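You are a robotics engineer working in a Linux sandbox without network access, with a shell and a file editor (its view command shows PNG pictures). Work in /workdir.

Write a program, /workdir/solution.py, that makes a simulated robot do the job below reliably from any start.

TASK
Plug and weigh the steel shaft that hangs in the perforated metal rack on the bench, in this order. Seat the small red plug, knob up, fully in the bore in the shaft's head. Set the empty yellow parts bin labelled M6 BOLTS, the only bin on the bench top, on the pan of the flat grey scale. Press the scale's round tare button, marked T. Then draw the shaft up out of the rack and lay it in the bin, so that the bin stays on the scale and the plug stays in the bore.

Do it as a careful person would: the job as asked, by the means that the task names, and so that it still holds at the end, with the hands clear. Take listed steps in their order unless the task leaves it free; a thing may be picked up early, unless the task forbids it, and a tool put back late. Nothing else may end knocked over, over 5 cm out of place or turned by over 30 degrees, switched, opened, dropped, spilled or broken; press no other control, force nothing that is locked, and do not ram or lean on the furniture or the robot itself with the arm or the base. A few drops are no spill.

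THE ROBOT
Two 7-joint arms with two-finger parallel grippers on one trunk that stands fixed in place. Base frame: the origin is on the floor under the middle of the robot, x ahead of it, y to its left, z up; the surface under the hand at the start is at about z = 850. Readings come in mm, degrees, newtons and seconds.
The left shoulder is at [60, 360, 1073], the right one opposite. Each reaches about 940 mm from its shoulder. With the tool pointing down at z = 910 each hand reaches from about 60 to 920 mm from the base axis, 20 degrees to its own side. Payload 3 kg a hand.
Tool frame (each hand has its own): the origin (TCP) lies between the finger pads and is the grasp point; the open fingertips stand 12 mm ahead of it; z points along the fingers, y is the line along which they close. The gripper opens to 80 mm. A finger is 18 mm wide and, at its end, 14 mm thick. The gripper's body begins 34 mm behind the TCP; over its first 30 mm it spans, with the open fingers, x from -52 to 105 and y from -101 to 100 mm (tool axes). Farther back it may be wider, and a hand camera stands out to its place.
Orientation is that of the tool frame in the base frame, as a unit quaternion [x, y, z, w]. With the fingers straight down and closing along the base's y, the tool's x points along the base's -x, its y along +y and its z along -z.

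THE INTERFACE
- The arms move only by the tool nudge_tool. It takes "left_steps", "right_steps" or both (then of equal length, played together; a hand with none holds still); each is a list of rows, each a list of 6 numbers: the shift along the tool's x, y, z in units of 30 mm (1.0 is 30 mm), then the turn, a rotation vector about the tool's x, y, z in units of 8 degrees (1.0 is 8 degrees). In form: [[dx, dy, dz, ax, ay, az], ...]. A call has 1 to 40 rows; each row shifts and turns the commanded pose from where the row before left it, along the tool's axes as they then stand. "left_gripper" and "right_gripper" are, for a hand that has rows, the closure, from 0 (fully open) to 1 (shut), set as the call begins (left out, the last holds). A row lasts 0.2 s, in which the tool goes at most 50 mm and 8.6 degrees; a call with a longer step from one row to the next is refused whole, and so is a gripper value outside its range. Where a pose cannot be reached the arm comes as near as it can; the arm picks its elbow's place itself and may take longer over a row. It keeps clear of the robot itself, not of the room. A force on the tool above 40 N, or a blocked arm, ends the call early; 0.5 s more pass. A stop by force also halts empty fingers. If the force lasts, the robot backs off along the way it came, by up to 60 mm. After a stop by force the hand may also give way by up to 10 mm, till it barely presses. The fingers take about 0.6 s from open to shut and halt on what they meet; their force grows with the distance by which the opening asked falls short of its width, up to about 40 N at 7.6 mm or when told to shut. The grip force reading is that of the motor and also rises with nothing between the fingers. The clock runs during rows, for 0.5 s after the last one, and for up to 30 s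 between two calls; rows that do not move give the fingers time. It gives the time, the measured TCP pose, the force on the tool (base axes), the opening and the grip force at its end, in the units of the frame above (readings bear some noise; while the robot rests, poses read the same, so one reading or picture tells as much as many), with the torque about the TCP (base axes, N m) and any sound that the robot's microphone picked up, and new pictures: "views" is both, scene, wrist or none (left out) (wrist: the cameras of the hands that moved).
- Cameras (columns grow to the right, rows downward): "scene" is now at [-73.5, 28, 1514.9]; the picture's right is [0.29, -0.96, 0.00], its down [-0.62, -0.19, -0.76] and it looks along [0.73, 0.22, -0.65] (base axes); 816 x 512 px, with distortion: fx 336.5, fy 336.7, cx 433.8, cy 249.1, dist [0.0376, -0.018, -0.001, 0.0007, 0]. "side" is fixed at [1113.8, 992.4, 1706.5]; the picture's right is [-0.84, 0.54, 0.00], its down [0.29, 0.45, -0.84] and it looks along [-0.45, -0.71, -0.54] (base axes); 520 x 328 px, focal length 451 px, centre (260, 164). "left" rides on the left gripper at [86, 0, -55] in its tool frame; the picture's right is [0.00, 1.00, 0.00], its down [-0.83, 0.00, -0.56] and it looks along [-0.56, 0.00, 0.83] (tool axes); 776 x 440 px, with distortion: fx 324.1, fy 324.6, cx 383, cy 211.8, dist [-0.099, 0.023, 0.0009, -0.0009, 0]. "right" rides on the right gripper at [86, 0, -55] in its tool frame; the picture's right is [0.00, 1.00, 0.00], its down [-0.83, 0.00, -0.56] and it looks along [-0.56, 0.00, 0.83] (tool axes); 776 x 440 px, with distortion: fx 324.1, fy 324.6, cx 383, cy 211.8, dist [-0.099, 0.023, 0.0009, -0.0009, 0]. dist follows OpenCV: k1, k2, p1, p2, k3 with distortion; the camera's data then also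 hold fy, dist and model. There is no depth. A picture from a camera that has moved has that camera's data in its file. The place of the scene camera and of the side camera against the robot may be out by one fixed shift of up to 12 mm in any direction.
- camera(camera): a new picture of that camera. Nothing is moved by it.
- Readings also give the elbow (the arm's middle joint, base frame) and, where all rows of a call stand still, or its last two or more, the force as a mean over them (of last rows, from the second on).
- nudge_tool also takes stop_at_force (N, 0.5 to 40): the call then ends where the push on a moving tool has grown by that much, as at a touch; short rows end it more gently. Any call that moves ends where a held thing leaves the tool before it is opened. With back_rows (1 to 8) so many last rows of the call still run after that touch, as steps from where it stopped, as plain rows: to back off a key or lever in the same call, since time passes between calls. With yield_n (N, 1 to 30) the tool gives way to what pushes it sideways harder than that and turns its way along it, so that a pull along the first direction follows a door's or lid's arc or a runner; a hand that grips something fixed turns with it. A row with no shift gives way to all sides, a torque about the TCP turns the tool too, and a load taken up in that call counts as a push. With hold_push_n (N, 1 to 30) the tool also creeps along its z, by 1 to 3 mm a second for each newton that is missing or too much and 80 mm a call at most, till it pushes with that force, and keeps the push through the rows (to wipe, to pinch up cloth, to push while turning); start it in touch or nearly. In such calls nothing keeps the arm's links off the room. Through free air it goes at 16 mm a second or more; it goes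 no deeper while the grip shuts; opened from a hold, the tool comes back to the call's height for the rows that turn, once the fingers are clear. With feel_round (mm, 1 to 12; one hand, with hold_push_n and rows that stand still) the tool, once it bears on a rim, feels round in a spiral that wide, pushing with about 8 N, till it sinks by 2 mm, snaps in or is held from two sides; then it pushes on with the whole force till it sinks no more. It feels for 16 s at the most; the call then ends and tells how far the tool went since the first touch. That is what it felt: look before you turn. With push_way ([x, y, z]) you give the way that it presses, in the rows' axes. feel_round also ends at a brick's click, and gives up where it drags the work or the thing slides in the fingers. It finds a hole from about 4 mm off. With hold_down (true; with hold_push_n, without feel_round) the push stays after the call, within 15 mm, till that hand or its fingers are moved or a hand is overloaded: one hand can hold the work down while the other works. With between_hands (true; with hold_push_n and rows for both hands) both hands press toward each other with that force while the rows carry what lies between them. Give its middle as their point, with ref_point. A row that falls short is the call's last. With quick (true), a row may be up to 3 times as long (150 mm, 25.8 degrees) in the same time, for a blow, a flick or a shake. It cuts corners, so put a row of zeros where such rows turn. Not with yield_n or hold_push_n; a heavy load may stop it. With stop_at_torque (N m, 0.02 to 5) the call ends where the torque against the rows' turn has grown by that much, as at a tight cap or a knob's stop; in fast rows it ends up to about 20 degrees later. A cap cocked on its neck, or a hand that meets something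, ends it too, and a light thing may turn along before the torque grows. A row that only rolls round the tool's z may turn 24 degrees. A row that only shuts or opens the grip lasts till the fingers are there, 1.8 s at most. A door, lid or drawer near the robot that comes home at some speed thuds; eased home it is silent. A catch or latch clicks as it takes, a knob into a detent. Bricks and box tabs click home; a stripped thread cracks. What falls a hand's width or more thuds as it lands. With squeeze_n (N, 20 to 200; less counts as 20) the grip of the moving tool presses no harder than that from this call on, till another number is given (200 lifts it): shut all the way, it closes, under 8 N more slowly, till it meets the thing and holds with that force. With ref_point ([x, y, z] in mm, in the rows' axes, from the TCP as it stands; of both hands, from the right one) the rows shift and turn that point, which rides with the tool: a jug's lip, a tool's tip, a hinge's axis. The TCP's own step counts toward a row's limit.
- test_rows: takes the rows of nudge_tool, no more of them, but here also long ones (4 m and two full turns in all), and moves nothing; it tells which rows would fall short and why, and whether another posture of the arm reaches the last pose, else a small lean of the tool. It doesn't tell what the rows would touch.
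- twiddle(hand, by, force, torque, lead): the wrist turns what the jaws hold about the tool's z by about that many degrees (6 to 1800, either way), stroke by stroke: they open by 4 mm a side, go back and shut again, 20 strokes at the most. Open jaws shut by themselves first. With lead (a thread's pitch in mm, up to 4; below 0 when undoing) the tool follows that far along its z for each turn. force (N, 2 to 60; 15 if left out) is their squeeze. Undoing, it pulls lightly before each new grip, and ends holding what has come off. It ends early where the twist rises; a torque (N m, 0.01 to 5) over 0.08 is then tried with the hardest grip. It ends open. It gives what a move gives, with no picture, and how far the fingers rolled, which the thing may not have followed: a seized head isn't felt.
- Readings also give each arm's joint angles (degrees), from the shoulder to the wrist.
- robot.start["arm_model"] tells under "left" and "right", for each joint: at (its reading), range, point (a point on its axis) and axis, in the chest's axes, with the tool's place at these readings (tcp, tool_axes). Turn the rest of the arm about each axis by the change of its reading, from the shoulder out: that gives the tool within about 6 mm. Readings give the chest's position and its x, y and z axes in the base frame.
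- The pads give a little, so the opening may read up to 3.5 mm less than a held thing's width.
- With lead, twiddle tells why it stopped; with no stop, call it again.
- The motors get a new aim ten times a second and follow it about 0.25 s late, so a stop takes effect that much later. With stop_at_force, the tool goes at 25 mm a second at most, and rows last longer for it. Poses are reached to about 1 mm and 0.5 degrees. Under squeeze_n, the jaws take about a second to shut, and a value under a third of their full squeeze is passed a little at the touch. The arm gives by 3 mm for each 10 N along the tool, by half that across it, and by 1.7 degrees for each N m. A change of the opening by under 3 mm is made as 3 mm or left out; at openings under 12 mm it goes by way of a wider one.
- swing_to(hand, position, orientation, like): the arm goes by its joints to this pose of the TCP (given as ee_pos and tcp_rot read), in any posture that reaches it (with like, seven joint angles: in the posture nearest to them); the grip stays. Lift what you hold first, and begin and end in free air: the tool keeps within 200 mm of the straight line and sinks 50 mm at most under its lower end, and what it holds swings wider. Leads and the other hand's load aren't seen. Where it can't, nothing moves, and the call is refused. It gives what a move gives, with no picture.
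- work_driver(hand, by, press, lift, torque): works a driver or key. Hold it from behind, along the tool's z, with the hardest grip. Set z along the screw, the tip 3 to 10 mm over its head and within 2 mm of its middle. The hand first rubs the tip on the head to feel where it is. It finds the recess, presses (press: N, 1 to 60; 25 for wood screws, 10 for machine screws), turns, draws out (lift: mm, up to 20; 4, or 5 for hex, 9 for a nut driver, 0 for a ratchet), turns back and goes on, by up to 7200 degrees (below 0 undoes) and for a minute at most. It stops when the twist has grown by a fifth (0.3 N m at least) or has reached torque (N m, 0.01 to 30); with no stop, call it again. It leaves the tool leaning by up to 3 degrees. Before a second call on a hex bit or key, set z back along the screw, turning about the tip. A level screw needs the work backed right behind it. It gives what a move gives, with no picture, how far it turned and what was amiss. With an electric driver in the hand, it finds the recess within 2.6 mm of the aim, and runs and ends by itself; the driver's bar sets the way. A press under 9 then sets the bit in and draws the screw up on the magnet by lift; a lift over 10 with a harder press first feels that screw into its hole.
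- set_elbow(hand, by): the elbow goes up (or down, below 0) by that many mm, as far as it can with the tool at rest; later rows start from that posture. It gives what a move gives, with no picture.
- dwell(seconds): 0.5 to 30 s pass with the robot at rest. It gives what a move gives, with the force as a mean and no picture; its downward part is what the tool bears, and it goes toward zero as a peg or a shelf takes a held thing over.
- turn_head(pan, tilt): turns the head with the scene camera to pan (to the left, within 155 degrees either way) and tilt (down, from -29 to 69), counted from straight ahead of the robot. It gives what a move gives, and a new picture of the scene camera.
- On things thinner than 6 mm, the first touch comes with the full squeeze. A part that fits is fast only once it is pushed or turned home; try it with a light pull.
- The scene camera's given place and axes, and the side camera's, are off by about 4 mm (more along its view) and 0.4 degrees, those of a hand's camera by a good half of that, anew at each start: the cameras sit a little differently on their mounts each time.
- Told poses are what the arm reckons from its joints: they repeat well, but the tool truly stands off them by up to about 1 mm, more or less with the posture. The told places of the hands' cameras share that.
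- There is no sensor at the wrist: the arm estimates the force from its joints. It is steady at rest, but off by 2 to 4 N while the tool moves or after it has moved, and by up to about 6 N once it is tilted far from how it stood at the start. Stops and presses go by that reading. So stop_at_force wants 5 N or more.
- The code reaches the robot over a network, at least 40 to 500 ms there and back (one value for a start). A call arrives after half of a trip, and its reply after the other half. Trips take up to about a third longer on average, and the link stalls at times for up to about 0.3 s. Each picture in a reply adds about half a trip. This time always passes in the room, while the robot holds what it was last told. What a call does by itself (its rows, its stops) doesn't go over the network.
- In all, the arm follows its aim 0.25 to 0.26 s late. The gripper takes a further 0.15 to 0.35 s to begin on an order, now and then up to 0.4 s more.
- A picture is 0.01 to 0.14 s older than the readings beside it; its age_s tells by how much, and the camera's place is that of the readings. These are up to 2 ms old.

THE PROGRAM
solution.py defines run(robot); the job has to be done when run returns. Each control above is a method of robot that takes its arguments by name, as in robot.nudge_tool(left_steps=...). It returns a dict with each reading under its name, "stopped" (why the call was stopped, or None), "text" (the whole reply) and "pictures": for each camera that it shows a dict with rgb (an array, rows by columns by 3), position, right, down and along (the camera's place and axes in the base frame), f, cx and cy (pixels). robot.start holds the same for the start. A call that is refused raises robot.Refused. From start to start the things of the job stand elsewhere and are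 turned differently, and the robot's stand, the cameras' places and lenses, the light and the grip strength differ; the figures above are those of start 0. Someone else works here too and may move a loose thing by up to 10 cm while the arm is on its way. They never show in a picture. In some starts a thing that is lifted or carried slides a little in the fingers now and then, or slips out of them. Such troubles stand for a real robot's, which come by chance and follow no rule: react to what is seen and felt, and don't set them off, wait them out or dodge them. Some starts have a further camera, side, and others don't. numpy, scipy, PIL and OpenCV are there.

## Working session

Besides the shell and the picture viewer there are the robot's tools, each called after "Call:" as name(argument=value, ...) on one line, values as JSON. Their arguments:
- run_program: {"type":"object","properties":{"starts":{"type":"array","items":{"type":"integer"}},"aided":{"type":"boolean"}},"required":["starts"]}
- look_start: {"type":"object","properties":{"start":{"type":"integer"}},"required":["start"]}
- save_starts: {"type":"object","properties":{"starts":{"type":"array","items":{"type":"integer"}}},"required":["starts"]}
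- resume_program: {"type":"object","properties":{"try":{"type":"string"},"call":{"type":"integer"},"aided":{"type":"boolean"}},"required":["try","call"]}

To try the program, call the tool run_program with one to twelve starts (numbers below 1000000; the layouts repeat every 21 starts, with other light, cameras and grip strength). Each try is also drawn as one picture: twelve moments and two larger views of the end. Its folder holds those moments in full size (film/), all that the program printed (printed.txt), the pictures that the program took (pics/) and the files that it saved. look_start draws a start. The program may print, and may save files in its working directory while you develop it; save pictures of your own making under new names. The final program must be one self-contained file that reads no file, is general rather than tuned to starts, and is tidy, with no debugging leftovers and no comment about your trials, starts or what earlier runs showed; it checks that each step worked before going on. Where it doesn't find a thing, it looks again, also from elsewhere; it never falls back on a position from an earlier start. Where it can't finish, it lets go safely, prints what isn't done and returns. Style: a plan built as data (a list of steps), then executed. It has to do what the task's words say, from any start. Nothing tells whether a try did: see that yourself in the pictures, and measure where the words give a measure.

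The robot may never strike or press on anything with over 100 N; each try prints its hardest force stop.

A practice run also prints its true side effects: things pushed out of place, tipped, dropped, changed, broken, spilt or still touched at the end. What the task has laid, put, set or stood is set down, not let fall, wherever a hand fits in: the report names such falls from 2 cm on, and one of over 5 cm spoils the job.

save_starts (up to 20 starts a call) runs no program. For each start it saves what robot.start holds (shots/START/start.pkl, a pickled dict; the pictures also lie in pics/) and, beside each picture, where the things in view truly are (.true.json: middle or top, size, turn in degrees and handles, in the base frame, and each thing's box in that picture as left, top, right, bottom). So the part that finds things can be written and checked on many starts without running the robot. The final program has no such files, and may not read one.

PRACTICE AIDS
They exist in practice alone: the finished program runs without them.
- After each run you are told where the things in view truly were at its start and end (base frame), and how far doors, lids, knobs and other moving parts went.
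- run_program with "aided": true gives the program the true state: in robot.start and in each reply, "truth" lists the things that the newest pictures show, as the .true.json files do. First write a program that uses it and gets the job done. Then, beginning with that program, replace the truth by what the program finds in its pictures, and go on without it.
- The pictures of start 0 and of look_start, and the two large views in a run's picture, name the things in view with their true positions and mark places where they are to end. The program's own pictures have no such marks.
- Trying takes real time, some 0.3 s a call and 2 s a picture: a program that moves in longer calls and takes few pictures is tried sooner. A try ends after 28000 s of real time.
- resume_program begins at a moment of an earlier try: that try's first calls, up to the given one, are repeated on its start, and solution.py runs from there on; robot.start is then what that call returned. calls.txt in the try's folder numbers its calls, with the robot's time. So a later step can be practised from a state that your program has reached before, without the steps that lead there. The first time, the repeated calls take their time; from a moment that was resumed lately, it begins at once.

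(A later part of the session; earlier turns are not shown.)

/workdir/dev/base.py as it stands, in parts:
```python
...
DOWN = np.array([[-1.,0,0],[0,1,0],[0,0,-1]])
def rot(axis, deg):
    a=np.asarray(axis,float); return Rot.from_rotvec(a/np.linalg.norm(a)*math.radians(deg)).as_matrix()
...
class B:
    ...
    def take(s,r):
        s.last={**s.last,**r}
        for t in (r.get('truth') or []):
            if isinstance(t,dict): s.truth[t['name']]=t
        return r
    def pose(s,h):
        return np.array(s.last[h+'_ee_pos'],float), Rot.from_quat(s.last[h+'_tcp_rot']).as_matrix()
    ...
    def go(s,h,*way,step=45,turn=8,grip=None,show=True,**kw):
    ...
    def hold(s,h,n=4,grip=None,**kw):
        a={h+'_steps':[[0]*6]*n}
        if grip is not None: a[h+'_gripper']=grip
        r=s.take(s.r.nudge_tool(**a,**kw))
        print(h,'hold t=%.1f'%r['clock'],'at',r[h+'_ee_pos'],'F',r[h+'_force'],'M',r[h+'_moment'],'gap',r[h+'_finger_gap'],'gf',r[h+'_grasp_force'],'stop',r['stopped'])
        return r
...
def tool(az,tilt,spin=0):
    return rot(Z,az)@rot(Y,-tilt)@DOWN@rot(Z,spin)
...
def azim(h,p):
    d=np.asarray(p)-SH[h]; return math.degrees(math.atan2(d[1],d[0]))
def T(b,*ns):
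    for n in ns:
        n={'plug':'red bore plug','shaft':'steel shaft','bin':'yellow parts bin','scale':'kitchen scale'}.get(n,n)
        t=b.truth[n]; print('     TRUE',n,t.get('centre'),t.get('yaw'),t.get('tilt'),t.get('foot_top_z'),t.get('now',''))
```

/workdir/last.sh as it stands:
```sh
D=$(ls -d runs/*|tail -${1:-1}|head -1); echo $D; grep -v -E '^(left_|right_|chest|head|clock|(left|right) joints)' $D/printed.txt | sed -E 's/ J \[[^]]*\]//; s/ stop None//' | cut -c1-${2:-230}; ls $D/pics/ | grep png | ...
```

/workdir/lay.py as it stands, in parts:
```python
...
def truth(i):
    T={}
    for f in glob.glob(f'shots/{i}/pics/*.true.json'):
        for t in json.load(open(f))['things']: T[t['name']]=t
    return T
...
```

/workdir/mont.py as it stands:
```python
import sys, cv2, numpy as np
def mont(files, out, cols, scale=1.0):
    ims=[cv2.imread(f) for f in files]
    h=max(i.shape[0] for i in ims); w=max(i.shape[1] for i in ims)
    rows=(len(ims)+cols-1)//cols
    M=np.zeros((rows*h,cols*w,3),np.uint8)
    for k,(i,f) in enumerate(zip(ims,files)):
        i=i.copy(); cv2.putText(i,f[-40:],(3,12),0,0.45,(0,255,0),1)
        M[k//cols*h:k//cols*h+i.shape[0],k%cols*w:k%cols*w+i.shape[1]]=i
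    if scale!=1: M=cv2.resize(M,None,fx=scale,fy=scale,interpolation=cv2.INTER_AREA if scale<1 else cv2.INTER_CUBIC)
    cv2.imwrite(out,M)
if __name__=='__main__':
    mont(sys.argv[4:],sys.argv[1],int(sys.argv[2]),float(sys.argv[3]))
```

```bash
cd /workdir; P=runs/009_start0/pics; python3 mont.py v/a.png 2 1 $P/036_left.png $P/039_left.png $P/043_right.png $P/045_right.png $P/048_right.png $P/051_left.png $P/039_scene.png $P/051_scene.png
cat > dev/e6.py <<'E'
def run(robot):
    b=B(robot); h='left'
    pan=np.array([623,-30,868.])
    sh=np.array([800,182,1020.]); az0=azim(h,sh)+30; R0=tool(az0,60,180)
    b.go(h,(sh-R0[:,2]*30,R0),(sh-R0[:,2]*3,R0),step=15,stop_at_force=8)
    b.hold(h,6,grip=1,views='wrist'); T(b,'shaft','plug')
    g=sh-R0[:,2]*3
    b.go(h,(g+[0,0,20],R0),step=10); b.hold(h,4); T(b,'shaft','plug')
    b.go(h,(g+[0,0,150],R0),step=25,views='both'); T(b,'shaft','plug')
    off=g-np.array([800,182,858.])
    tip=pan+[0,-85,3+22]
    lip=1; az1=90
    def at(s,tip):
        M=rot(X,-lip*90*s)@rot(Z,s*(az1-az0)); return (tip+M@off,M@R0)
    b.go(h,(g+[-130,-60,150],R0),at(0,tip+[0,0,110]),step=35,views='both'); T(b,'shaft','plug','bin')
    b.go(h,at(0.0,tip),step=30); T(b,'shaft','plug','bin')
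    for s in (0.3,0.6,0.8):
        b.go(h,at(s-.15,tip),at(s,tip),step=20,turn=6,views='both'); T(b,'shaft','plug','bin')
    for s in (0.85,0.88,0.91,0.93,0.95):
        r=b.go(h,at(s,tip+[0,0,-8]),step=5,turn=2,stop_at_force=8,views='both' if s in(0.88,0.93) else 'none'); T(b,'shaft','plug','bin')
    print(r['text'])
E
cat dev/base.py dev/e6.py > solution.py
```

```text
(no output)
```

View /workdir/v/a.png

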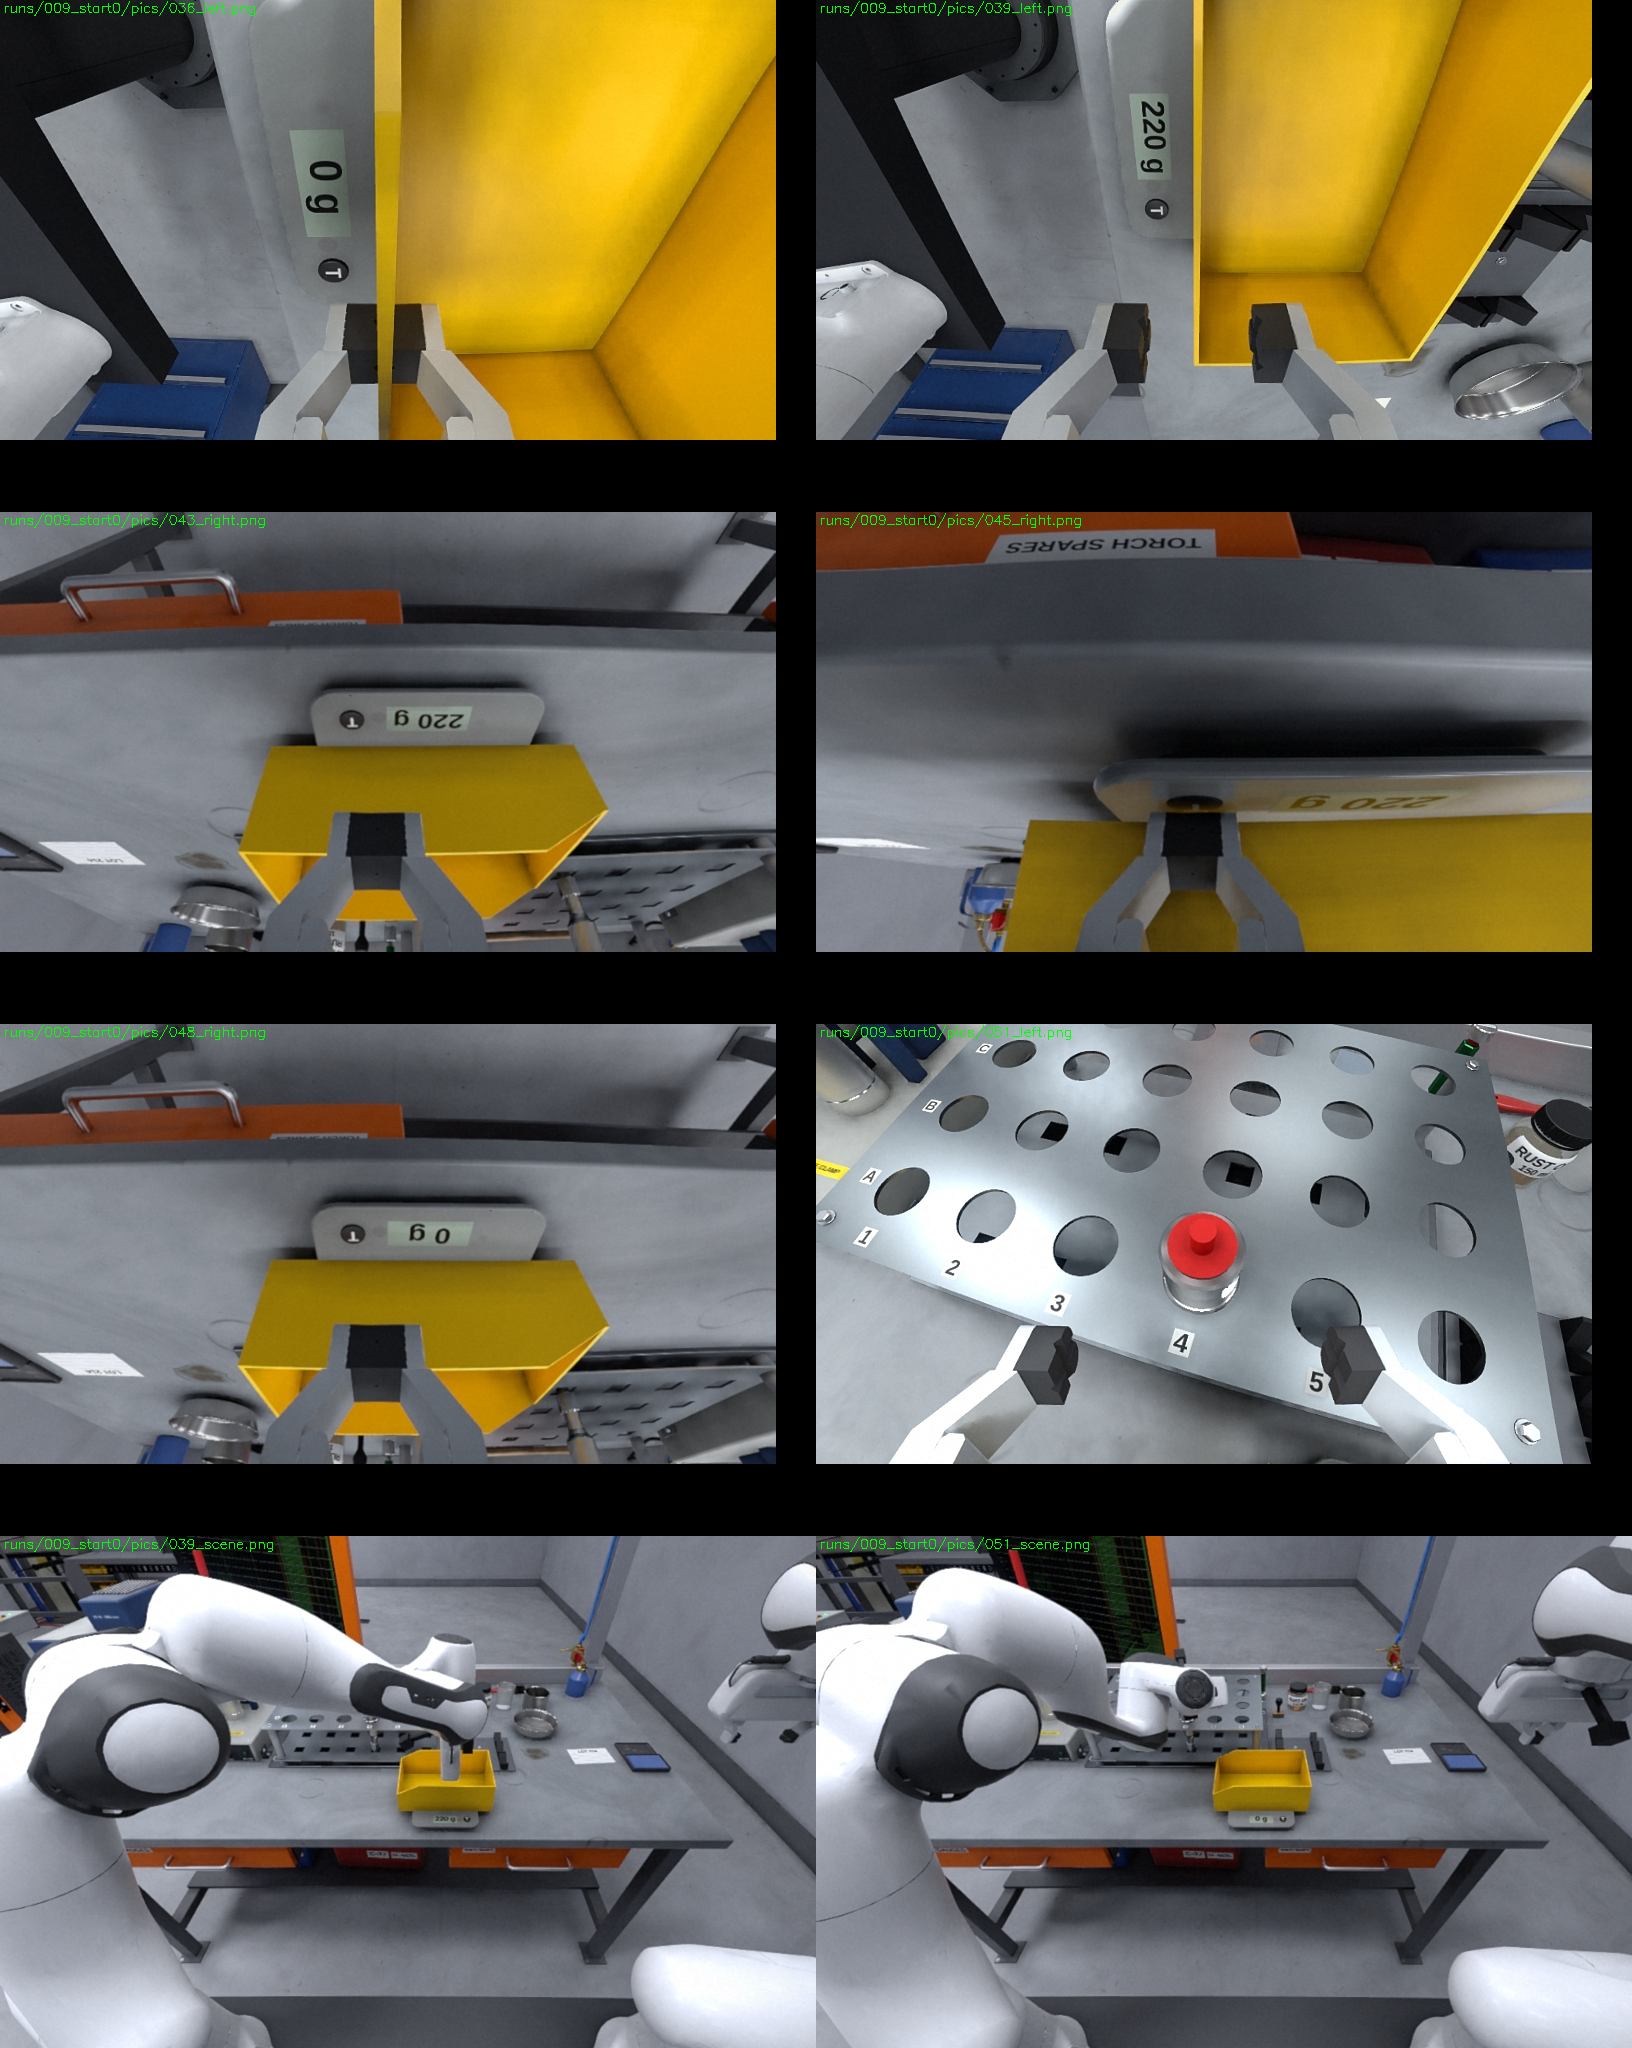

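Call:
resume_program(try="009_start0", call=39, aided=true)

```text
start 0: the program ran to its end; ended at 136 s after 15 calls; force stops 1, the hardest at 47 N; side effects: yellow bin is still touched; picture: runs/010_start0/film.png
truly, at the start (base frame, mm): red bore plug middle [637.0, -281.0, 867.0], turned -26.0 degrees; shaft bore at A4 top [800.0, 182.0, 999.0], turned -90.0 degrees; yellow parts bin middle [603.0, 329.0, 893.0], turned 172.0 degrees; kitchen scale pan top [623.0, -30.0, 868.0], turned -90.0 degrees; kitchen scale tare button middle [519.0, -85.0, 869.0], slid to -0.0 (shut 0.0, open 2.0); steel shaft middle [800.0, 182.0, 948.0], turned -16.0 degrees; kitchen scale middle [605.0, -30.0, 859.0], turned -90.0 degrees
truly, at the end (base frame, mm): red bore plug middle [801.0, 181.0, 1039.0], turned 9.0 degrees; shaft bore at A4 top [801.0, 181.0, 999.0], turned -95.0 degrees; yellow parts bin middle [598.0, 287.0, 893.0], turned 178.0 degrees; kitchen scale pan top [623.0, -30.0, 868.0], turned -90.0 degrees; kitchen scale tare button middle [519.0, -85.0, 869.0], slid to -0.0 (shut 0.0, open 2.0); steel shaft middle [802.0, 180.0, 948.0], turned -21.0 degrees; kitchen scale middle [605.0, -30.0, 859.0], turned -90.0 degrees; right bench drawer middle [632.0, -280.0, 740.0], slid to 0.0 (shut 0.0, open 340.0)
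truly, parts that move: kitchen scale tare button slides from 0 (shut) to 2 (open) mm: -0 at the start, -0 to 1.6 on the way, -0 at the end; clamp wedge bolt slides from 0 (shut) to 72 (open) mm: 0 at the start, 0 to 0 on the way, 0 at the end; left bench drawer slides from 0 (shut) to 340 (open) mm: 0 at the start, 0 to 0 on the way, 0 at the end; right bench drawer slides from 0 (shut) to 340 (open) mm: 0 at the start, 0 to 0 on the way, 0 at the end; leak tester start button slides from 0 (shut) to 4 (open) mm: -0 at the start, -0 to -0 on the way, -0 at the end; leak tester power switch turns from 0 (shut) to 90 (open) degrees: 0 at the start, 0 to 0 on the way, 0 at the end; red sealing clamp turns from 0 (shut) to 100 (open) degrees: 100 at the start, 100 to 100 on the way, 100 at the end
4.4, 114.1, 50.4, 37.0, -101.2] stop stopped in row 2 (left hand): the force on the tool changed by as much as was asked; the commanded pose now lies on the row's line, as far along as the tool got
     TRUE steel shaft [802.0, 180.0, 948.0] -21.0 0 [858.0, 1038.0] 
     TRUE red bore plug [801.0, 181.0, 1039.0] 9.0 0 [1022.0, 1057.0] 
     TRUE yellow parts bin [597.0, 282.0, 893.0] 178.0 0 [850.0, 937.0] 
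left t=133.8 at [623.6  45.2 920. ] err [ 0.8 -2.  14.5] ang 3.2 F [1.1, 0.1, 2.1] M [0.12, 0.17, 0.01] gap 0.0 gf 0.1 J [58.7, 26.9, -33.3, 113.6, 51.9, 38.5, -102.5] stop stopped in row 2 (left hand): the force on the tool changed by as much as was asked; the commanded pose now lies on the row's line, as far along as the tool got
     TRUE steel shaft [802.0, 180.0, 948.0] -21.0 0 [858.0, 1038.0] 
     TRUE red bore plug [801.0, 181.0, 1039.0] 9.0 0 [1022.0, 1057.0] 
     TRUE yellow parts bin [597.0, 285.0, 893.0] 178.0 0 [850.0, 937.0] 
left t=135.6 at [622.7  45.2 920.6] err [-0.1 -2.6 20.2] ang 4.2 F [-0.1, 1.7, 2.6] M [0.08, 0.17, 0.13] gap 0.0 gf 0.0 J [57.6, 26.6, -32.5, 113.4, 52.6, 39.6, -103.1] stop stopped in row 2 (left hand): the force on the tool changed by as much as was asked; the commanded pose now lies on the row's line, as far along as the tool got
     TRUE steel shaft [802.0, 180.0, 948.0] -21.0 0 [858.0, 1038.0] 
     TRUE red bore plug [801.0, 181.0, 1039.0] 9.0 0 [1022.0, 1057.0] 
     TRUE yellow parts bin [598.0, 287.0, 893.0] 178.0 0 [850.0, 937.0] 
clock: 135.6
left_ee_pos: [622.7, 45.2, 920.6]
left_tcp_rot: [0.707, 0.679, -0.101, 0.169]
left_force: [-0.1, 1.7, 2.6]
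left_moment: [0.08, 0.17, 0.13]
left_finger_gap: 0.0
left_grasp_force: 0.0
left_joint angles: [57.6, 26.6, -32.5, 113.4, 52.6, 39.6, -103.1]
left_elbow: [207.0, 212.2, 1324.1]
right_ee_pos: [397.7, -450.7, 1198.7]
right_tcp_rot: [0.002, 1.0, 0.0, 0.001]
right_force: [-0.9, -0.3, -0.6]
right_moment: [0.22, -0.17, -0.01]
right_finger_gap: 0.0
right_grasp_force: 30.3
right_joint angles: [-3.4, -38.6, -8.6, 135.3, -5.4, 82.9, -9.2]
right_elbow: [-74.0, -364.0, 1370.9]
left joints allow a turn about the tool's z of: [110.0, -230.0]
chest position: [-0.0, -0.1, 1073.1]
chest axes: [[1.0, 0.0, 0.0001], [0.0, 1.0, 0.0002], [-0.0001, -0.0002, 1.0]]
head pan, tilt: [0.0, 41.9]
stops so far: 1, the hardest at 47 N
stopped in row 2 (left hand): the force on the tool changed by as much as was asked; the commanded pose now lies on the row's line, as far along as the tool got
```

```bash
cd /workdir; ./last.sh | sed 's/TRUE //; s/yellow parts //; s/red bore //; s/steel //'; tail -1 $(ls -d runs/*|tail -1)/calls.txt
```

```text
runs/010_start0
left t=103.6 at [ 766.2  239.3 1052.1] err [-31.3  58.   30.6] ang 1.3 F [0.6, 1.0, 0.1] M [0.18, 0.0, 0.23] gap 79.9 gf 0.0 stop stopped in row 13 (left hand): the force on the tool changed by as much as was asked; the commanded 
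left hold t=107.3 at [767.2, 236.8, 1052.1] F [0.0, 0.9, 0.4] M [0.15, 0.06, 0.17] gap 0.0 gf 30.4
     shaft [800.0, 182.0, 948.0] -15.0 0 [858.0, 1038.0] 
     plug [800.0, 182.0, 1039.0] 15.0 0 [1022.0, 1056.0] 
left t=110.0 at [ 787.1  210.6 1049.5] err [-10.4  29.3   8. ] ang 1.8 F [-1.1, 4.3, 2.1] M [0.18, -0.1, 0.02] gap 0.0 gf 0.0 stop stopped in row 7 (left hand): the force on the tool passed its limit at 47 N (the readings are from
left hold t=111.7 at [787.9, 209.4, 1050.0] F [-5.1, 7.4, 4.6] M [0.27, -0.07, 0.16] gap 0.0 gf 0.0
     shaft [800.0, 183.0, 949.0] -22.0 4 [857.0, 1040.0] 
     plug [804.0, 179.0, 1040.0] 8.0 4 [1021.0, 1058.0] 
left t=113.8 at [ 798.5  176.8 1168.9] err [ 1.  -4.5 -2.6] ang 0.3 F [1.2, 1.0, -2.1] M [0.32, -0.13, 0.02] gap 0.0 gf 0.0
     shaft [802.0, 180.0, 948.0] -21.0 0 [858.0, 1038.0] 
     plug [801.0, 181.0, 1039.0] 9.0 0 [1022.0, 1057.0] 
left t=117.6 at [ 620.8 -114.9 1167.3] err [0.3 0.8 0.8] ang 0.2 F [0.1, 1.5, -0.6] M [0.28, 0.04, 0.07] gap 0.0 gf 0.0
     shaft [802.0, 180.0, 948.0] -21.0 0 [858.0, 1038.0] 
     plug [801.0, 181.0, 1039.0] 9.0 0 [1022.0, 1057.0] 
     bin [597.0, 279.0, 893.0] 178.0 0 [850.0, 937.0] 
left t=119.7 at [ 621.  -116.4 1056.5] err [ 0.5 -0.7  0. ] ang 0.5 F [0.9, 0.1, 1.9] M [0.17, 0.27, 0.2] gap 0.0 gf 0.1
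     shaft [802.0, 180.0, 948.0] -21.0 0 [858.0, 1038.0] 
     plug [801.0, 181.0, 1039.0] 9.0 0 [1022.0, 1057.0] 
     bin [597.0, 279.0, 893.0] 178.0 0 [850.0, 937.0] 
left t=121.9 at [ 620.7  -42.4 1039.6] err [-0.3 -0.2  0.2] ang 0.4 F [0.9, -0.9, 0.3] M [0.3, -0.03, 0.27] gap 0.0 gf 0.0
     shaft [802.0, 180.0, 948.0] -21.0 0 [858.0, 1038.0] 
     plug [801.0, 181.0, 1039.0] 9.0 0 [1022.0, 1057.0] 
     bin [597.0, 279.0, 893.0] 178.0 0 [850.0, 937.0] 
left t=124.4 at [621.7  14.9 991.3] err [-0.  -1.   0.4] ang 0.5 F [1.1, 1.0, -0.3] M [0.04, 0.12, 0.05] gap 0.0 gf 0.0
     shaft [802.0, 180.0, 948.0] -21.0 0 [858.0, 1038.0] 
     plug [801.0, 181.0, 1039.0] 9.0 0 [1022.0, 1057.0] 
     bin [597.0, 279.0, 893.0] 178.0 0 [850.0, 937.0] 
left t=126.7 at [622.8  40.3 946. ] err [0.5 0.6 0.1] ang 0.3 F [-0.5, 1.9, 0.7] M [-0.18, 0.0, 0.15] gap 0.0 gf 0.0
     shaft [802.0, 180.0, 948.0] -21.0 0 [858.0, 1038.0] 
     plug [801.0, 181.0, 1039.0] 9.0 0 [1022.0, 1057.0] 
     bin [597.0, 279.0, 893.0] 178.0 0 [850.0, 937.0] 
left t=129.1 at [622.3  43.3 925.8] err [-0.2 -0.1  0.2] ang 0.4 F [-1.0, 1.3, 1.9] M [0.06, 0.11, 0.09] gap 0.0 gf 0.1
     shaft [802.0, 180.0, 948.0] -21.0 0 [858.0, 1038.0] 
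     plug [801.0, 181.0, 1039.0] 9.0 0 [1022.0, 1057.0] 
     bin [597.0, 279.0, 893.0] 178.0 0 [850.0, 937.0] 
left t=130.5 at [623.5  44.8 919.5] err [ 0.9 -0.3  1.3] ang 0.3 F [0.3, 0.6, 4.3] M [0.32, 0.15, 0.05] gap 0.0 gf 0.1
     shaft [802.0, 180.0, 948.0] -21.0 0 [858.0, 1038.0] 
     plug [801.0, 181.0, 1039.0] 9.0 0 [1022.0, 1057.0] 
     bin [597.0, 279.0, 893.0] 178.0 0 [850.0, 937.0] 
left t=132.4 at [623.5  45.8 919.2] err [ 0.8 -0.7  8.6] ang 2.9 F [0.5, 1.3, 2.1] M [0.09, 0.11, 0.09] gap 0.0 gf 0.0 stop stopped in row 2 (left hand): the force on the tool changed by as much as was asked; the commanded pose no
     shaft [802.0, 180.0, 948.0] -21.0 0 [858.0, 1038.0] 
     plug [801.0, 181.0, 1039.0] 9.0 0 [1022.0, 1057.0] 
     bin [597.0, 282.0, 893.0] 178.0 0 [850.0, 937.0] 
left t=133.8 at [623.6  45.2 920. ] err [ 0.8 -2.  14.5] ang 3.2 F [1.1, 0.1, 2.1] M [0.12, 0.17, 0.01] gap 0.0 gf 0.1 stop stopped in row 2 (left hand): the force on the tool changed by as much as was asked; the commanded pose no
     shaft [802.0, 180.0, 948.0] -21.0 0 [858.0, 1038.0] 
     plug [801.0, 181.0, 1039.0] 9.0 0 [1022.0, 1057.0] 
     bin [597.0, 285.0, 893.0] 178.0 0 [850.0, 937.0] 
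left t=135.6 at [622.7  45.2 920.6] err [-0.1 -2.6 20.2] ang 4.2 F [-0.1, 1.7, 2.6] M [0.08, 0.17, 0.13] gap 0.0 gf 0.0 stop stopped in row 2 (left hand): the force on the tool changed by as much as was asked; the commanded pose n
     shaft [802.0, 180.0, 948.0] -21.0 0 [858.0, 1038.0] 
     plug [801.0, 181.0, 1039.0] 9.0 0 [1022.0, 1057.0] 
     bin [598.0, 287.0, 893.0] 178.0 0 [850.0, 937.0] 
stops so far: 1, the hardest at 47 N
stopped in row 2 (left hand): the force on the tool changed by as much as was asked; the commanded pose now lies on the row's line, as far along as the tool got
054_left.png 054_scene.png 057_left.png 061_left.png 061_scene.png 062_left.png 062_scene.png 064_left.png 064_scene.png 065_left.png 065_scene.png 066_left.png 066_scene.png 068_left.png 068_scene.png 070_left.png 070_scene.png 54 135.6 s nudge_tool
```

```bash
cd /workdir; cat > dev/e7.py <<'E'
def run(robot):
    b=B(robot); h='left'
    b.take(robot.turn_head(pan=0,tilt=42))
    sh=np.array([800,182,1038.]); pan=np.array([623,-30,868.])
    b.go('right',([400,-520,1200.],DOWN),show=False)
    for k in range(4):
        plug=np.array(b.truth['red bore plug']['centre']); plug[2]=850
        R=tool(azim(h,plug),25); g=plug+[0,0,36]
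        if k==0: b.go(h,([520,-100,1100],R),show=False)
        b.go(h,(g+[0,0,30],R),grip=0.5,show=False); b.hold(h,10,views='wrist')
        plug=np.array(b.truth['red bore plug']['centre']); plug[2]=850; g=plug+[0,0,36]
        b.go(h,(g+[0,0,30],R),(g,R),step=10,stop_at_force=8,show=False)
        b.hold(h,6,grip=1)
        R=tool(azim(h,sh),25); t=sh+[0,0,36]
        r=b.go(h,(g+[0,0,50],R),([650,0,1050],R),(t+[-40,0,10],R),(t+[0,0,6],R),step=45)
        if r[h+'_finger_gap']>5: break
    b.go(h,(t+[0,0,-20],R),step=5,stop_at_force=15); T(b,'plug','shaft')
    b.hold(h,6,hold_push_n=25,push_way=list(R.T@[0,0,-1])); T(b,'plug','shaft')
    p,_=b.pose(h)
    b.go(h,(p+[0,0,3],R),step=2); b.hold(h,3); T(b,'plug','shaft')
    b.go(h,(p+[0,0,8],R),step=2); b.hold(h,3); T(b,'plug','shaft')
    b.go(h,(t+[0,0,-20],R),step=5,stop_at_force=15); T(b,'plug','shaft')
    b.hold(h,5,grip=0.5)
    b.go(h,(t+[-20,0,40],R),step=15,show=False)
    loc=np.array([73.5,5,87-16.]); g2=pan+rot(Z,180)@loc; R2=tool(-90,0)
    b.go(h,([620,250,1150],tool(-50,0)),show=False)
    for k in range(5):
        t=b.truth['yellow parts bin']; c=np.array(t['centre']); c[2]=850; yaw=t['yaw']; g=c+rot(Z,yaw)@loc; R=tool(yaw-270,0)
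        b.go(h,(g+[0,0,50],R),grip=0.5,show=False,views='both')
        t=b.truth['yellow parts bin']; c=np.array(t['centre']); c[2]=850; yaw=t['yaw']; g=c+rot(Z,yaw)@loc; R=tool(yaw-270,0)
        b.go(h,(g+[0,0,40],R),(g,R),step=15,stop_at_force=8,show=False)
        b.hold(h,5,grip=1)
        r=b.go(h,(g+[-10,0,35],R),(g2+[0,0,15],R2),step=30); T(b,'bin')
        if r[h+'_finger_gap']>1.5 and not r['stopped']: break
    b.go(h,(g2+[0,0,-6],R2),step=5,stop_at_force=6); T(b,'bin')
    b.hold(h,4,grip=0.6)
    b.go(h,(g2+[0,0,80],R2),step=25,views='both',show=False); T(b,'bin')
    sh=np.array([800,182,1020.]); az0=azim(h,sh)+30; R0=tool(az0,60,180)
    b.go(h,([520,250,1200],tool(-90,0)),([600,160,1200],tool(az0,0,180)),(sh-R0[:,2]*70+[0,0,30],R0),grip=0,views='both')
E
tail -n +3 dev/e6.py >> dev/e7.py
cat dev/base.py dev/e7.py > solution.py
```

```text
(no output)
```

Call:
run_program(starts=[21], aided=true)

```text
start 21: the program ran to its end; ended at 91 s after 41 calls; force stops 0; side effects: bench shaft is still touched; picture: runs/011_start21/film.png
truly, at the start (base frame, mm): red bore plug middle [637.0, -281.0, 867.0], turned -26.0 degrees; shaft bore at A4 top [800.0, 182.0, 999.0], turned -90.0 degrees; yellow parts bin middle [603.0, 330.0, 893.0], turned 172.0 degrees; kitchen scale pan top [623.0, -30.0, 868.0], turned -90.0 degrees; kitchen scale tare button middle [519.0, -85.0, 869.0], slid to -0.0 (shut 0.0, open 2.0); steel shaft middle [800.0, 182.0, 948.0], turned -16.0 degrees
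truly, at the end (base frame, mm): red bore plug middle [623.0, 58.0, 917.0], turned 35.0 degrees; shaft bore at A4 top [623.0, 18.0, 908.0], turned -6.0 degrees; yellow parts bin middle [624.0, -37.0, 911.0], turned 178.0 degrees; kitchen scale pan top [623.0, -30.0, 868.0], turned -90.0 degrees; kitchen scale tare button middle [519.0, -85.0, 869.0], slid to -0.0 (shut 0.0, open 2.0); steel shaft middle [624.0, -32.0, 898.0], turned 13.0 degrees; kitchen scale middle [605.0, -30.0, 859.0], turned -90.0 degrees; right bench drawer middle [633.0, -279.0, 740.0], slid to 0.0 (shut 0.0, open 340.0)
truly, parts that move: kitchen scale tare button slides from 0 (shut) to 2 (open) mm: -0 at the start, -0 to -0 on the way, -0 at the end; right bench drawer slides from 0 (shut) to 340 (open) mm: 0 at the start, 0 to 0 on the way, 0 at the end; clamp wedge bolt slides from 0 (shut) to 72 (open) mm: 0 at the start, 0 to 0 on the way, 0 at the end; left bench drawer slides from 0 (shut) to 340 (open) mm: 0 at the start, 0 to 0 on the way, 0 at the end; leak tester start button slides from 0 (shut) to 4 (open) mm: -0 at the start, -0 to -0 on the way, -0 at the end
8] M [-0.45, 0.35, -0.07] gap 43.3 gf 43.7 J [0.4, 24.6, 28.2, 117.5, 8.3, 26.0, -75.1] stop stopped in row 3 (left hand): the force on the tool changed by as much as was asked; the commanded pose now lies on the row's line, as far along as the tool got
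     TRUE steel shaft [623.0, -31.0, 899.0] 13.0 77 [846.0, 952.0] 
     TRUE red bore plug [623.0, 58.0, 920.0] 34.0 77 [895.0, 945.0] 
     TRUE yellow parts bin [622.0, -36.0, 911.0] 179.0 0 [868.0, 955.0] 
left t=89.4 at [621.8  44.9 919.8] err [-1.  -2.3 14.3] ang 2.9 F [3.3, 1.2, -6.7] M [-0.26, 0.3, -0.13] gap 43.0 gf 43.6 J [-1.2, 25.1, 29.7, 117.6, 10.5, 26.0, -76.5] stop stopped in row 3 (left hand): the force on the tool changed by as much as was asked; the commanded pose now lies on the row's line, as far along as the tool got
     TRUE steel shaft [623.0, -31.0, 898.0] 13.0 77 [846.0, 951.0] 
     TRUE red bore plug [622.0, 58.0, 918.0] 35.0 77 [894.0, 943.0] 
     TRUE yellow parts bin [623.0, -37.0, 911.0] 178.0 0 [868.0, 955.0] 
left t=90.9 at [622.6  44.7 918.6] err [-0.2 -3.1 18.2] ang 3.0 F [2.3, 2.1, -7.2] M [-0.19, 0.38, -0.04] gap 43.3 gf 44.1 J [-3.5, 26.1, 31.9, 117.2, 13.2, 26.4, -79.1] stop stopped in row 3 (left hand): the force on the tool changed by as much as was asked; the commanded pose now lies on the row's line, as far along as the tool got
     TRUE steel shaft [624.0, -32.0, 897.0] 13.0 78 [846.0, 949.0] 
     TRUE red bore plug [623.0, 58.0, 917.0] 35.0 78 [892.0, 941.0] 
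     TRUE yellow parts bin [624.0, -37.0, 911.0] 178.0 0 [868.0, 955.0] 
clock: 90.9
left_ee_pos: [622.6, 44.7, 918.6]
left_tcp_rot: [0.704, 0.679, -0.11, 0.176]
left_force: [2.3, 2.1, -7.2]
left_moment: [-0.19, 0.38, -0.04]
left_finger_gap: 43.3
left_grasp_force: 44.1
left_joint angles: [-3.5, 26.1, 31.9, 117.2, 13.2, 26.4, -79.1]
left_elbow: [264.1, 328.9, 1326.1]
right_ee_pos: [400.0, -519.7, 1200.6]
right_tcp_rot: [0.0, 1.0, 0.0, 0.0]
right_force: [-1.7, 1.0, 0.3]
right_moment: [-0.07, -0.21, 0.01]
right_finger_gap: 80.0
right_grasp_force: 0.0
right_joint angles: [5.4, -36.8, -22.9, 131.3, -13.5, 83.5, -11.7]
right_elbow: [-64.9, -404.1, 1371.9]
left joints allow a turn about the tool's z of: [180.0, -220.0]
chest position: [-0.1, 0.2, 1073.1]
chest axes: [[1.0, 0.0, -0.0001], [0.0, 1.0, 0.0], [0.0001, 0.0, 1.0]]
head pan, tilt: [0.0, 42.0]
stopped in row 3 (left hand): the force on the tool changed by as much as was asked; the commanded pose now lies on the row's line, as far along as the tool got
```

```bash
cd /workdir; ./last.sh | sed 's/TRUE //; s/yellow parts //; s/red bore //; s/steel //' | cut -c1-190; tail -1 $(ls -d runs/*|tail -1)/calls.txt
```

```text
runs/011_start21
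left hold t=13.2 at [636.9, -280.7, 915.3] F [2.7, 2.7, 1.4] M [-0.5, 0.54, -0.31] gap 39.9 gf 0.2
left hold t=17.9 at [636.6, -281.5, 886.1] F [3.7, 2.1, 2.2] M [-0.13, 0.56, -0.04] gap 10.9 gf 45.4
left t=22.4 at [ 799.5  182.6 1078.5] err [-0.5  0.6 -1.5] ang 0.3 F [3.5, 0.6, 0.6] M [-0.1, 0.39, -0.09] gap 10.9 gf 44.9
left t=24.1 at [ 800.1  181.8 1058.2] err [ 0.1 -0.2  4.2] ang 0.3 F [2.4, 0.8, 7.3] M [-0.15, 0.46, -0.02] gap 10.9 gf 44.5
     plug [800.0, 182.0, 1039.0] 9.0 1 [1022.0, 1057.0] 
     shaft [800.0, 182.0, 948.0] -16.0 0 [858.0, 1038.0] 
left hold t=26.0 at [800.4, 181.3, 1057.8] F [1.6, 2.0, 24.7] M [-0.33, 0.61, -0.07] gap 10.7 gf 45.2
     plug [801.0, 181.0, 1039.0] 9.0 0 [1022.0, 1056.0] 
     shaft [800.0, 182.0, 948.0] -16.0 0 [858.0, 1038.0] 
left t=27.1 at [ 800.6  181.2 1057.8] err [ 0.2 -0.1 -3. ] ang 0.3 F [1.8, 1.1, 19.6] M [-0.41, 0.22, -0.1] gap 10.7 gf 45.3
left hold t=28.6 at [800.6, 181.3, 1057.8] F [1.7, 1.2, 19.8] M [-0.4, 0.23, -0.14] gap 10.7 gf 45.4
     plug [801.0, 181.0, 1039.0] 9.0 0 [1022.0, 1056.0] 
     shaft [800.0, 182.0, 948.0] -16.0 0 [858.0, 1038.0] 
left t=30.3 at [ 800.   181.4 1057.8] err [-0.4  0.1 -8. ] ang 0.3 F [2.4, 1.1, 9.0] M [-0.25, 0.22, -0.22] gap 10.7 gf 45.1
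left hold t=31.6 at [800.0, 181.4, 1057.8] F [2.3, 1.1, 9.0] M [-0.21, 0.25, -0.22] gap 10.7 gf 44.9
     plug [800.0, 182.0, 1039.0] 10.0 0 [1022.0, 1056.0] 
     shaft [800.0, 182.0, 948.0] -16.0 0 [858.0, 1038.0] 
left t=32.5 at [ 800.2  181.4 1057.7] err [ 0.2 -0.6  3.7] ang 0.3 F [1.2, 0.4, 13.2] M [-0.3, 0.35, -0.1] gap 10.7 gf 44.9
     plug [801.0, 182.0, 1039.0] 10.0 0 [1022.0, 1056.0] 
     shaft [800.0, 182.0, 948.0] -16.0 0 [858.0, 1038.0] 
left hold t=35.1 at [801.2, 181.5, 1057.5] F [1.6, 1.5, 1.0] M [-0.39, 0.34, -0.13] gap 39.9 gf 0.1
left hold t=45.7 at [529.5, 335.4, 921.2] F [1.0, -0.4, 1.3] M [-0.05, 0.21, -0.07] gap 2.9 gf 45.1
left t=49.4 at [550.  -34.4 953.8] err [ 0.5  0.6 -0.2] ang 0.4 F [0.5, 1.4, -0.9] M [-0.43, 0.46, -0.01] gap 2.9 gf 44.9
     bin [623.0, -31.0, 925.0] -180.0 1 [880.0, 970.0] 
left t=51.3 at [549.5 -35.4 939.1] err [ 0.  -0.4  6.1] ang 0.3 F [1.3, 1.3, -0.4] M [-0.39, 0.63, -0.1] gap 2.9 gf 44.8 stop stopped in row 5 (left hand): the force on the tool changed by a
     bin [623.0, -32.0, 911.0] -180.0 0 [868.0, 955.0] 
left hold t=53.0 at [549.5, -35.4, 939.1] F [1.5, 1.3, 0.8] M [-0.52, 0.46, -0.1] gap 31.9 gf 0.1
     bin [623.0, -32.0, 911.0] -180.0 0 [868.0, 955.0] 
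left t=60.6 at [ 743.6  165.3 1085.4] err [1.7 0.5 0.4] ang 0.2 F [2.0, -0.2, 1.7] M [-0.16, 0.43, 0.08] gap 80.0 gf 0.0
left t=65.0 at [ 796.3  181.3 1021.3] err [-1.2  0.  -0.2] ang 0.4 F [0.7, -1.7, 2.0] M [-0.36, 0.31, 0.32] gap 80.0 gf 0.1
left hold t=67.5 at [796.4, 181.0, 1021.5] F [1.1, -2.0, 1.9] M [-0.35, 0.25, 0.27] gap 43.5 gf 44.6
     shaft [800.0, 182.0, 948.0] -16.0 0 [858.0, 1038.0] 
     plug [800.0, 182.0, 1039.0] 10.0 0 [1022.0, 1056.0] 
left t=69.0 at [ 797.5  180.9 1041.1] err [-0.  -0.4 -0.4] ang 0.4 F [0.9, 0.0, -8.8] M [-0.21, 0.41, -0.09] gap 43.5 gf 45.1
left hold t=70.5 at [798.0, 181.5, 1040.9] F [1.2, 0.9, -8.0] M [-0.31, 0.32, 0.01] gap 43.5 gf 44.6
     shaft [802.0, 183.0, 968.0] -16.0 0 [877.0, 1058.0] 
     plug [802.0, 183.0, 1059.0] 10.0 0 [1042.0, 1076.0] 
left t=72.4 at [ 797.   181.6 1171.7] err [-0.5  0.3  0.2] ang 0.3 F [1.3, -0.6, -8.0] M [-0.15, 0.29, 0.11] gap 43.5 gf 45.5
     shaft [801.0, 182.0, 1098.0] -16.0 0 [1008.0, 1188.0] 
     plug [801.0, 183.0, 1190.0] 11.0 0 [1172.0, 1207.0] 
left t=75.7 at [ 620.7 -115.3 1166.5] err [0.2 0.4 0. ] ang 0.3 F [2.5, 1.1, -7.0] M [-0.25, 0.41, 0.12] gap 43.3 gf 44.1
     shaft [624.0, -114.0, 1091.0] -18.0 0 [1001.0, 1182.0] 
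     plug [625.0, -114.0, 1183.0] 8.0 0 [1166.0, 1200.0] 
     bin [623.0, -32.0, 911.0] -180.0 0 [868.0, 955.0] 
left t=77.6 at [ 620.1 -117.  1056.7] err [-0.4 -1.3  0.2] ang 0.3 F [1.6, -0.5, -9.3] M [-0.09, 0.16, 0.14] gap 43.3 gf 44.0
     shaft [624.0, -116.0, 982.0] -19.0 0 [891.0, 1072.0] 
     plug [624.0, -116.0, 1073.0] 8.0 0 [1056.0, 1090.0] 
     bin [623.0, -32.0, 911.0] -180.0 0 [868.0, 955.0] 
left t=79.5 at [ 621.9  -42.2 1039.5] err [0.9 0.  0.1] ang 0.5 F [2.9, -0.3, -6.1] M [-0.16, 0.36, 0.23] gap 43.0 gf 43.4
     shaft [623.0, -77.0, 969.0] -1.0 28 [878.0, 1060.0] 
     plug [626.0, -34.0, 1050.0] 23.0 28 [1024.0, 1076.0] 
     bin [623.0, -32.0, 911.0] -180.0 0 [868.0, 955.0] 
left t=81.6 at [621.   15.6 989.8] err [-0.7 -0.3 -1.1] ang 0.2 F [1.8, 2.1, -7.5] M [-0.09, 0.44, 0.03] gap 42.4 gf 40.7
     shaft [624.0, -45.0, 940.0] 15.0 53 [861.0, 1018.0] 
     plug [623.0, 28.0, 995.0] 36.0 53 [965.0, 1024.0] 
     bin [623.0, -32.0, 911.0] -180.0 0 [868.0, 955.0] 
left t=83.3 at [622.6  40.2 947.1] err [0.3 0.5 1.2] ang 0.8 F [2.7, -0.2, -6.4] M [0.02, 0.52, -0.16] gap 43.3 gf 43.7
     shaft [626.0, -31.0, 913.0] 18.0 67 [848.0, 978.0] 
     plug [623.0, 53.0, 948.0] 40.0 67 [920.0, 976.0] 
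     bin [623.0, -32.0, 911.0] -180.0 0 [868.0, 955.0] 
left t=85.3 at [622.   42.9 925.9] err [-0.5 -0.5  0.3] ang 1.0 F [2.1, 0.1, -2.1] M [-0.46, 0.34, 0.28] gap 43.3 gf 43.3
     shaft [624.0, -32.0, 901.0] 13.0 75 [846.0, 957.0] 
     plug [623.0, 57.0, 925.0] 33.0 75 [899.0, 951.0] 
     bin [621.0, -36.0, 911.0] 179.0 0 [868.0, 955.0] 
left t=86.6 at [621.7  44.3 923.9] err [-0.9 -0.8  5.7] ang 1.3 F [2.6, 1.1, -2.8] M [-0.53, 0.4, 0.09] gap 43.0 gf 43.8 stop stopped in row 2 (left hand): the force on the tool changed by a
     shaft [623.0, -31.0, 900.0] 13.0 76 [846.0, 955.0] 
     plug [623.0, 58.0, 923.0] 34.0 76 [897.0, 948.0] 
     bin [621.0, -36.0, 911.0] 179.0 0 [868.0, 955.0] 
left t=88.2 at [622.3  44.4 921.3] err [-0.4 -2.1 10.7] ang 2.6 F [2.0, 0.5, -8.8] M [-0.45, 0.35, -0.07] gap 43.3 gf 43.7 stop stopped in row 3 (left hand): the force on the tool changed by
     shaft [623.0, -31.0, 899.0] 13.0 77 [846.0, 952.0] 
     plug [623.0, 58.0, 920.0] 34.0 77 [895.0, 945.0] 
     bin [622.0, -36.0, 911.0] 179.0 0 [868.0, 955.0] 
left t=89.4 at [621.8  44.9 919.8] err [-1.  -2.3 14.3] ang 2.9 F [3.3, 1.2, -6.7] M [-0.26, 0.3, -0.13] gap 43.0 gf 43.6 stop stopped in row 3 (left hand): the force on the tool changed by 
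     shaft [623.0, -31.0, 898.0] 13.0 77 [846.0, 951.0] 
     plug [622.0, 58.0, 918.0] 35.0 77 [894.0, 943.0] 
     bin [623.0, -37.0, 911.0] 178.0 0 [868.0, 955.0] 
left t=90.9 at [622.6  44.7 918.6] err [-0.2 -3.1 18.2] ang 3.0 F [2.3, 2.1, -7.2] M [-0.19, 0.38, -0.04] gap 43.3 gf 44.1 stop stopped in row 3 (left hand): the force on the tool changed by
     shaft [624.0, -32.0, 897.0] 13.0 78 [846.0, 949.0] 
     plug [623.0, 58.0, 917.0] 35.0 78 [892.0, 941.0] 
     bin [624.0, -37.0, 911.0] 178.0 0 [868.0, 955.0] 
stopped in row 3 (left hand): the force on the tool changed by as much as was asked; the commanded pose now lies on the row's line, as far along as the tool got
000_left.png 000_right.png 000_scene.png 000_side.png 001_scene.png 006_left.png 024_left.png 024_scene.png 031_left.png 031_scene.png 032_left.png 032_scene.png 034_left.png 038_left.png 03
41 90.9 s nudge_tool
```

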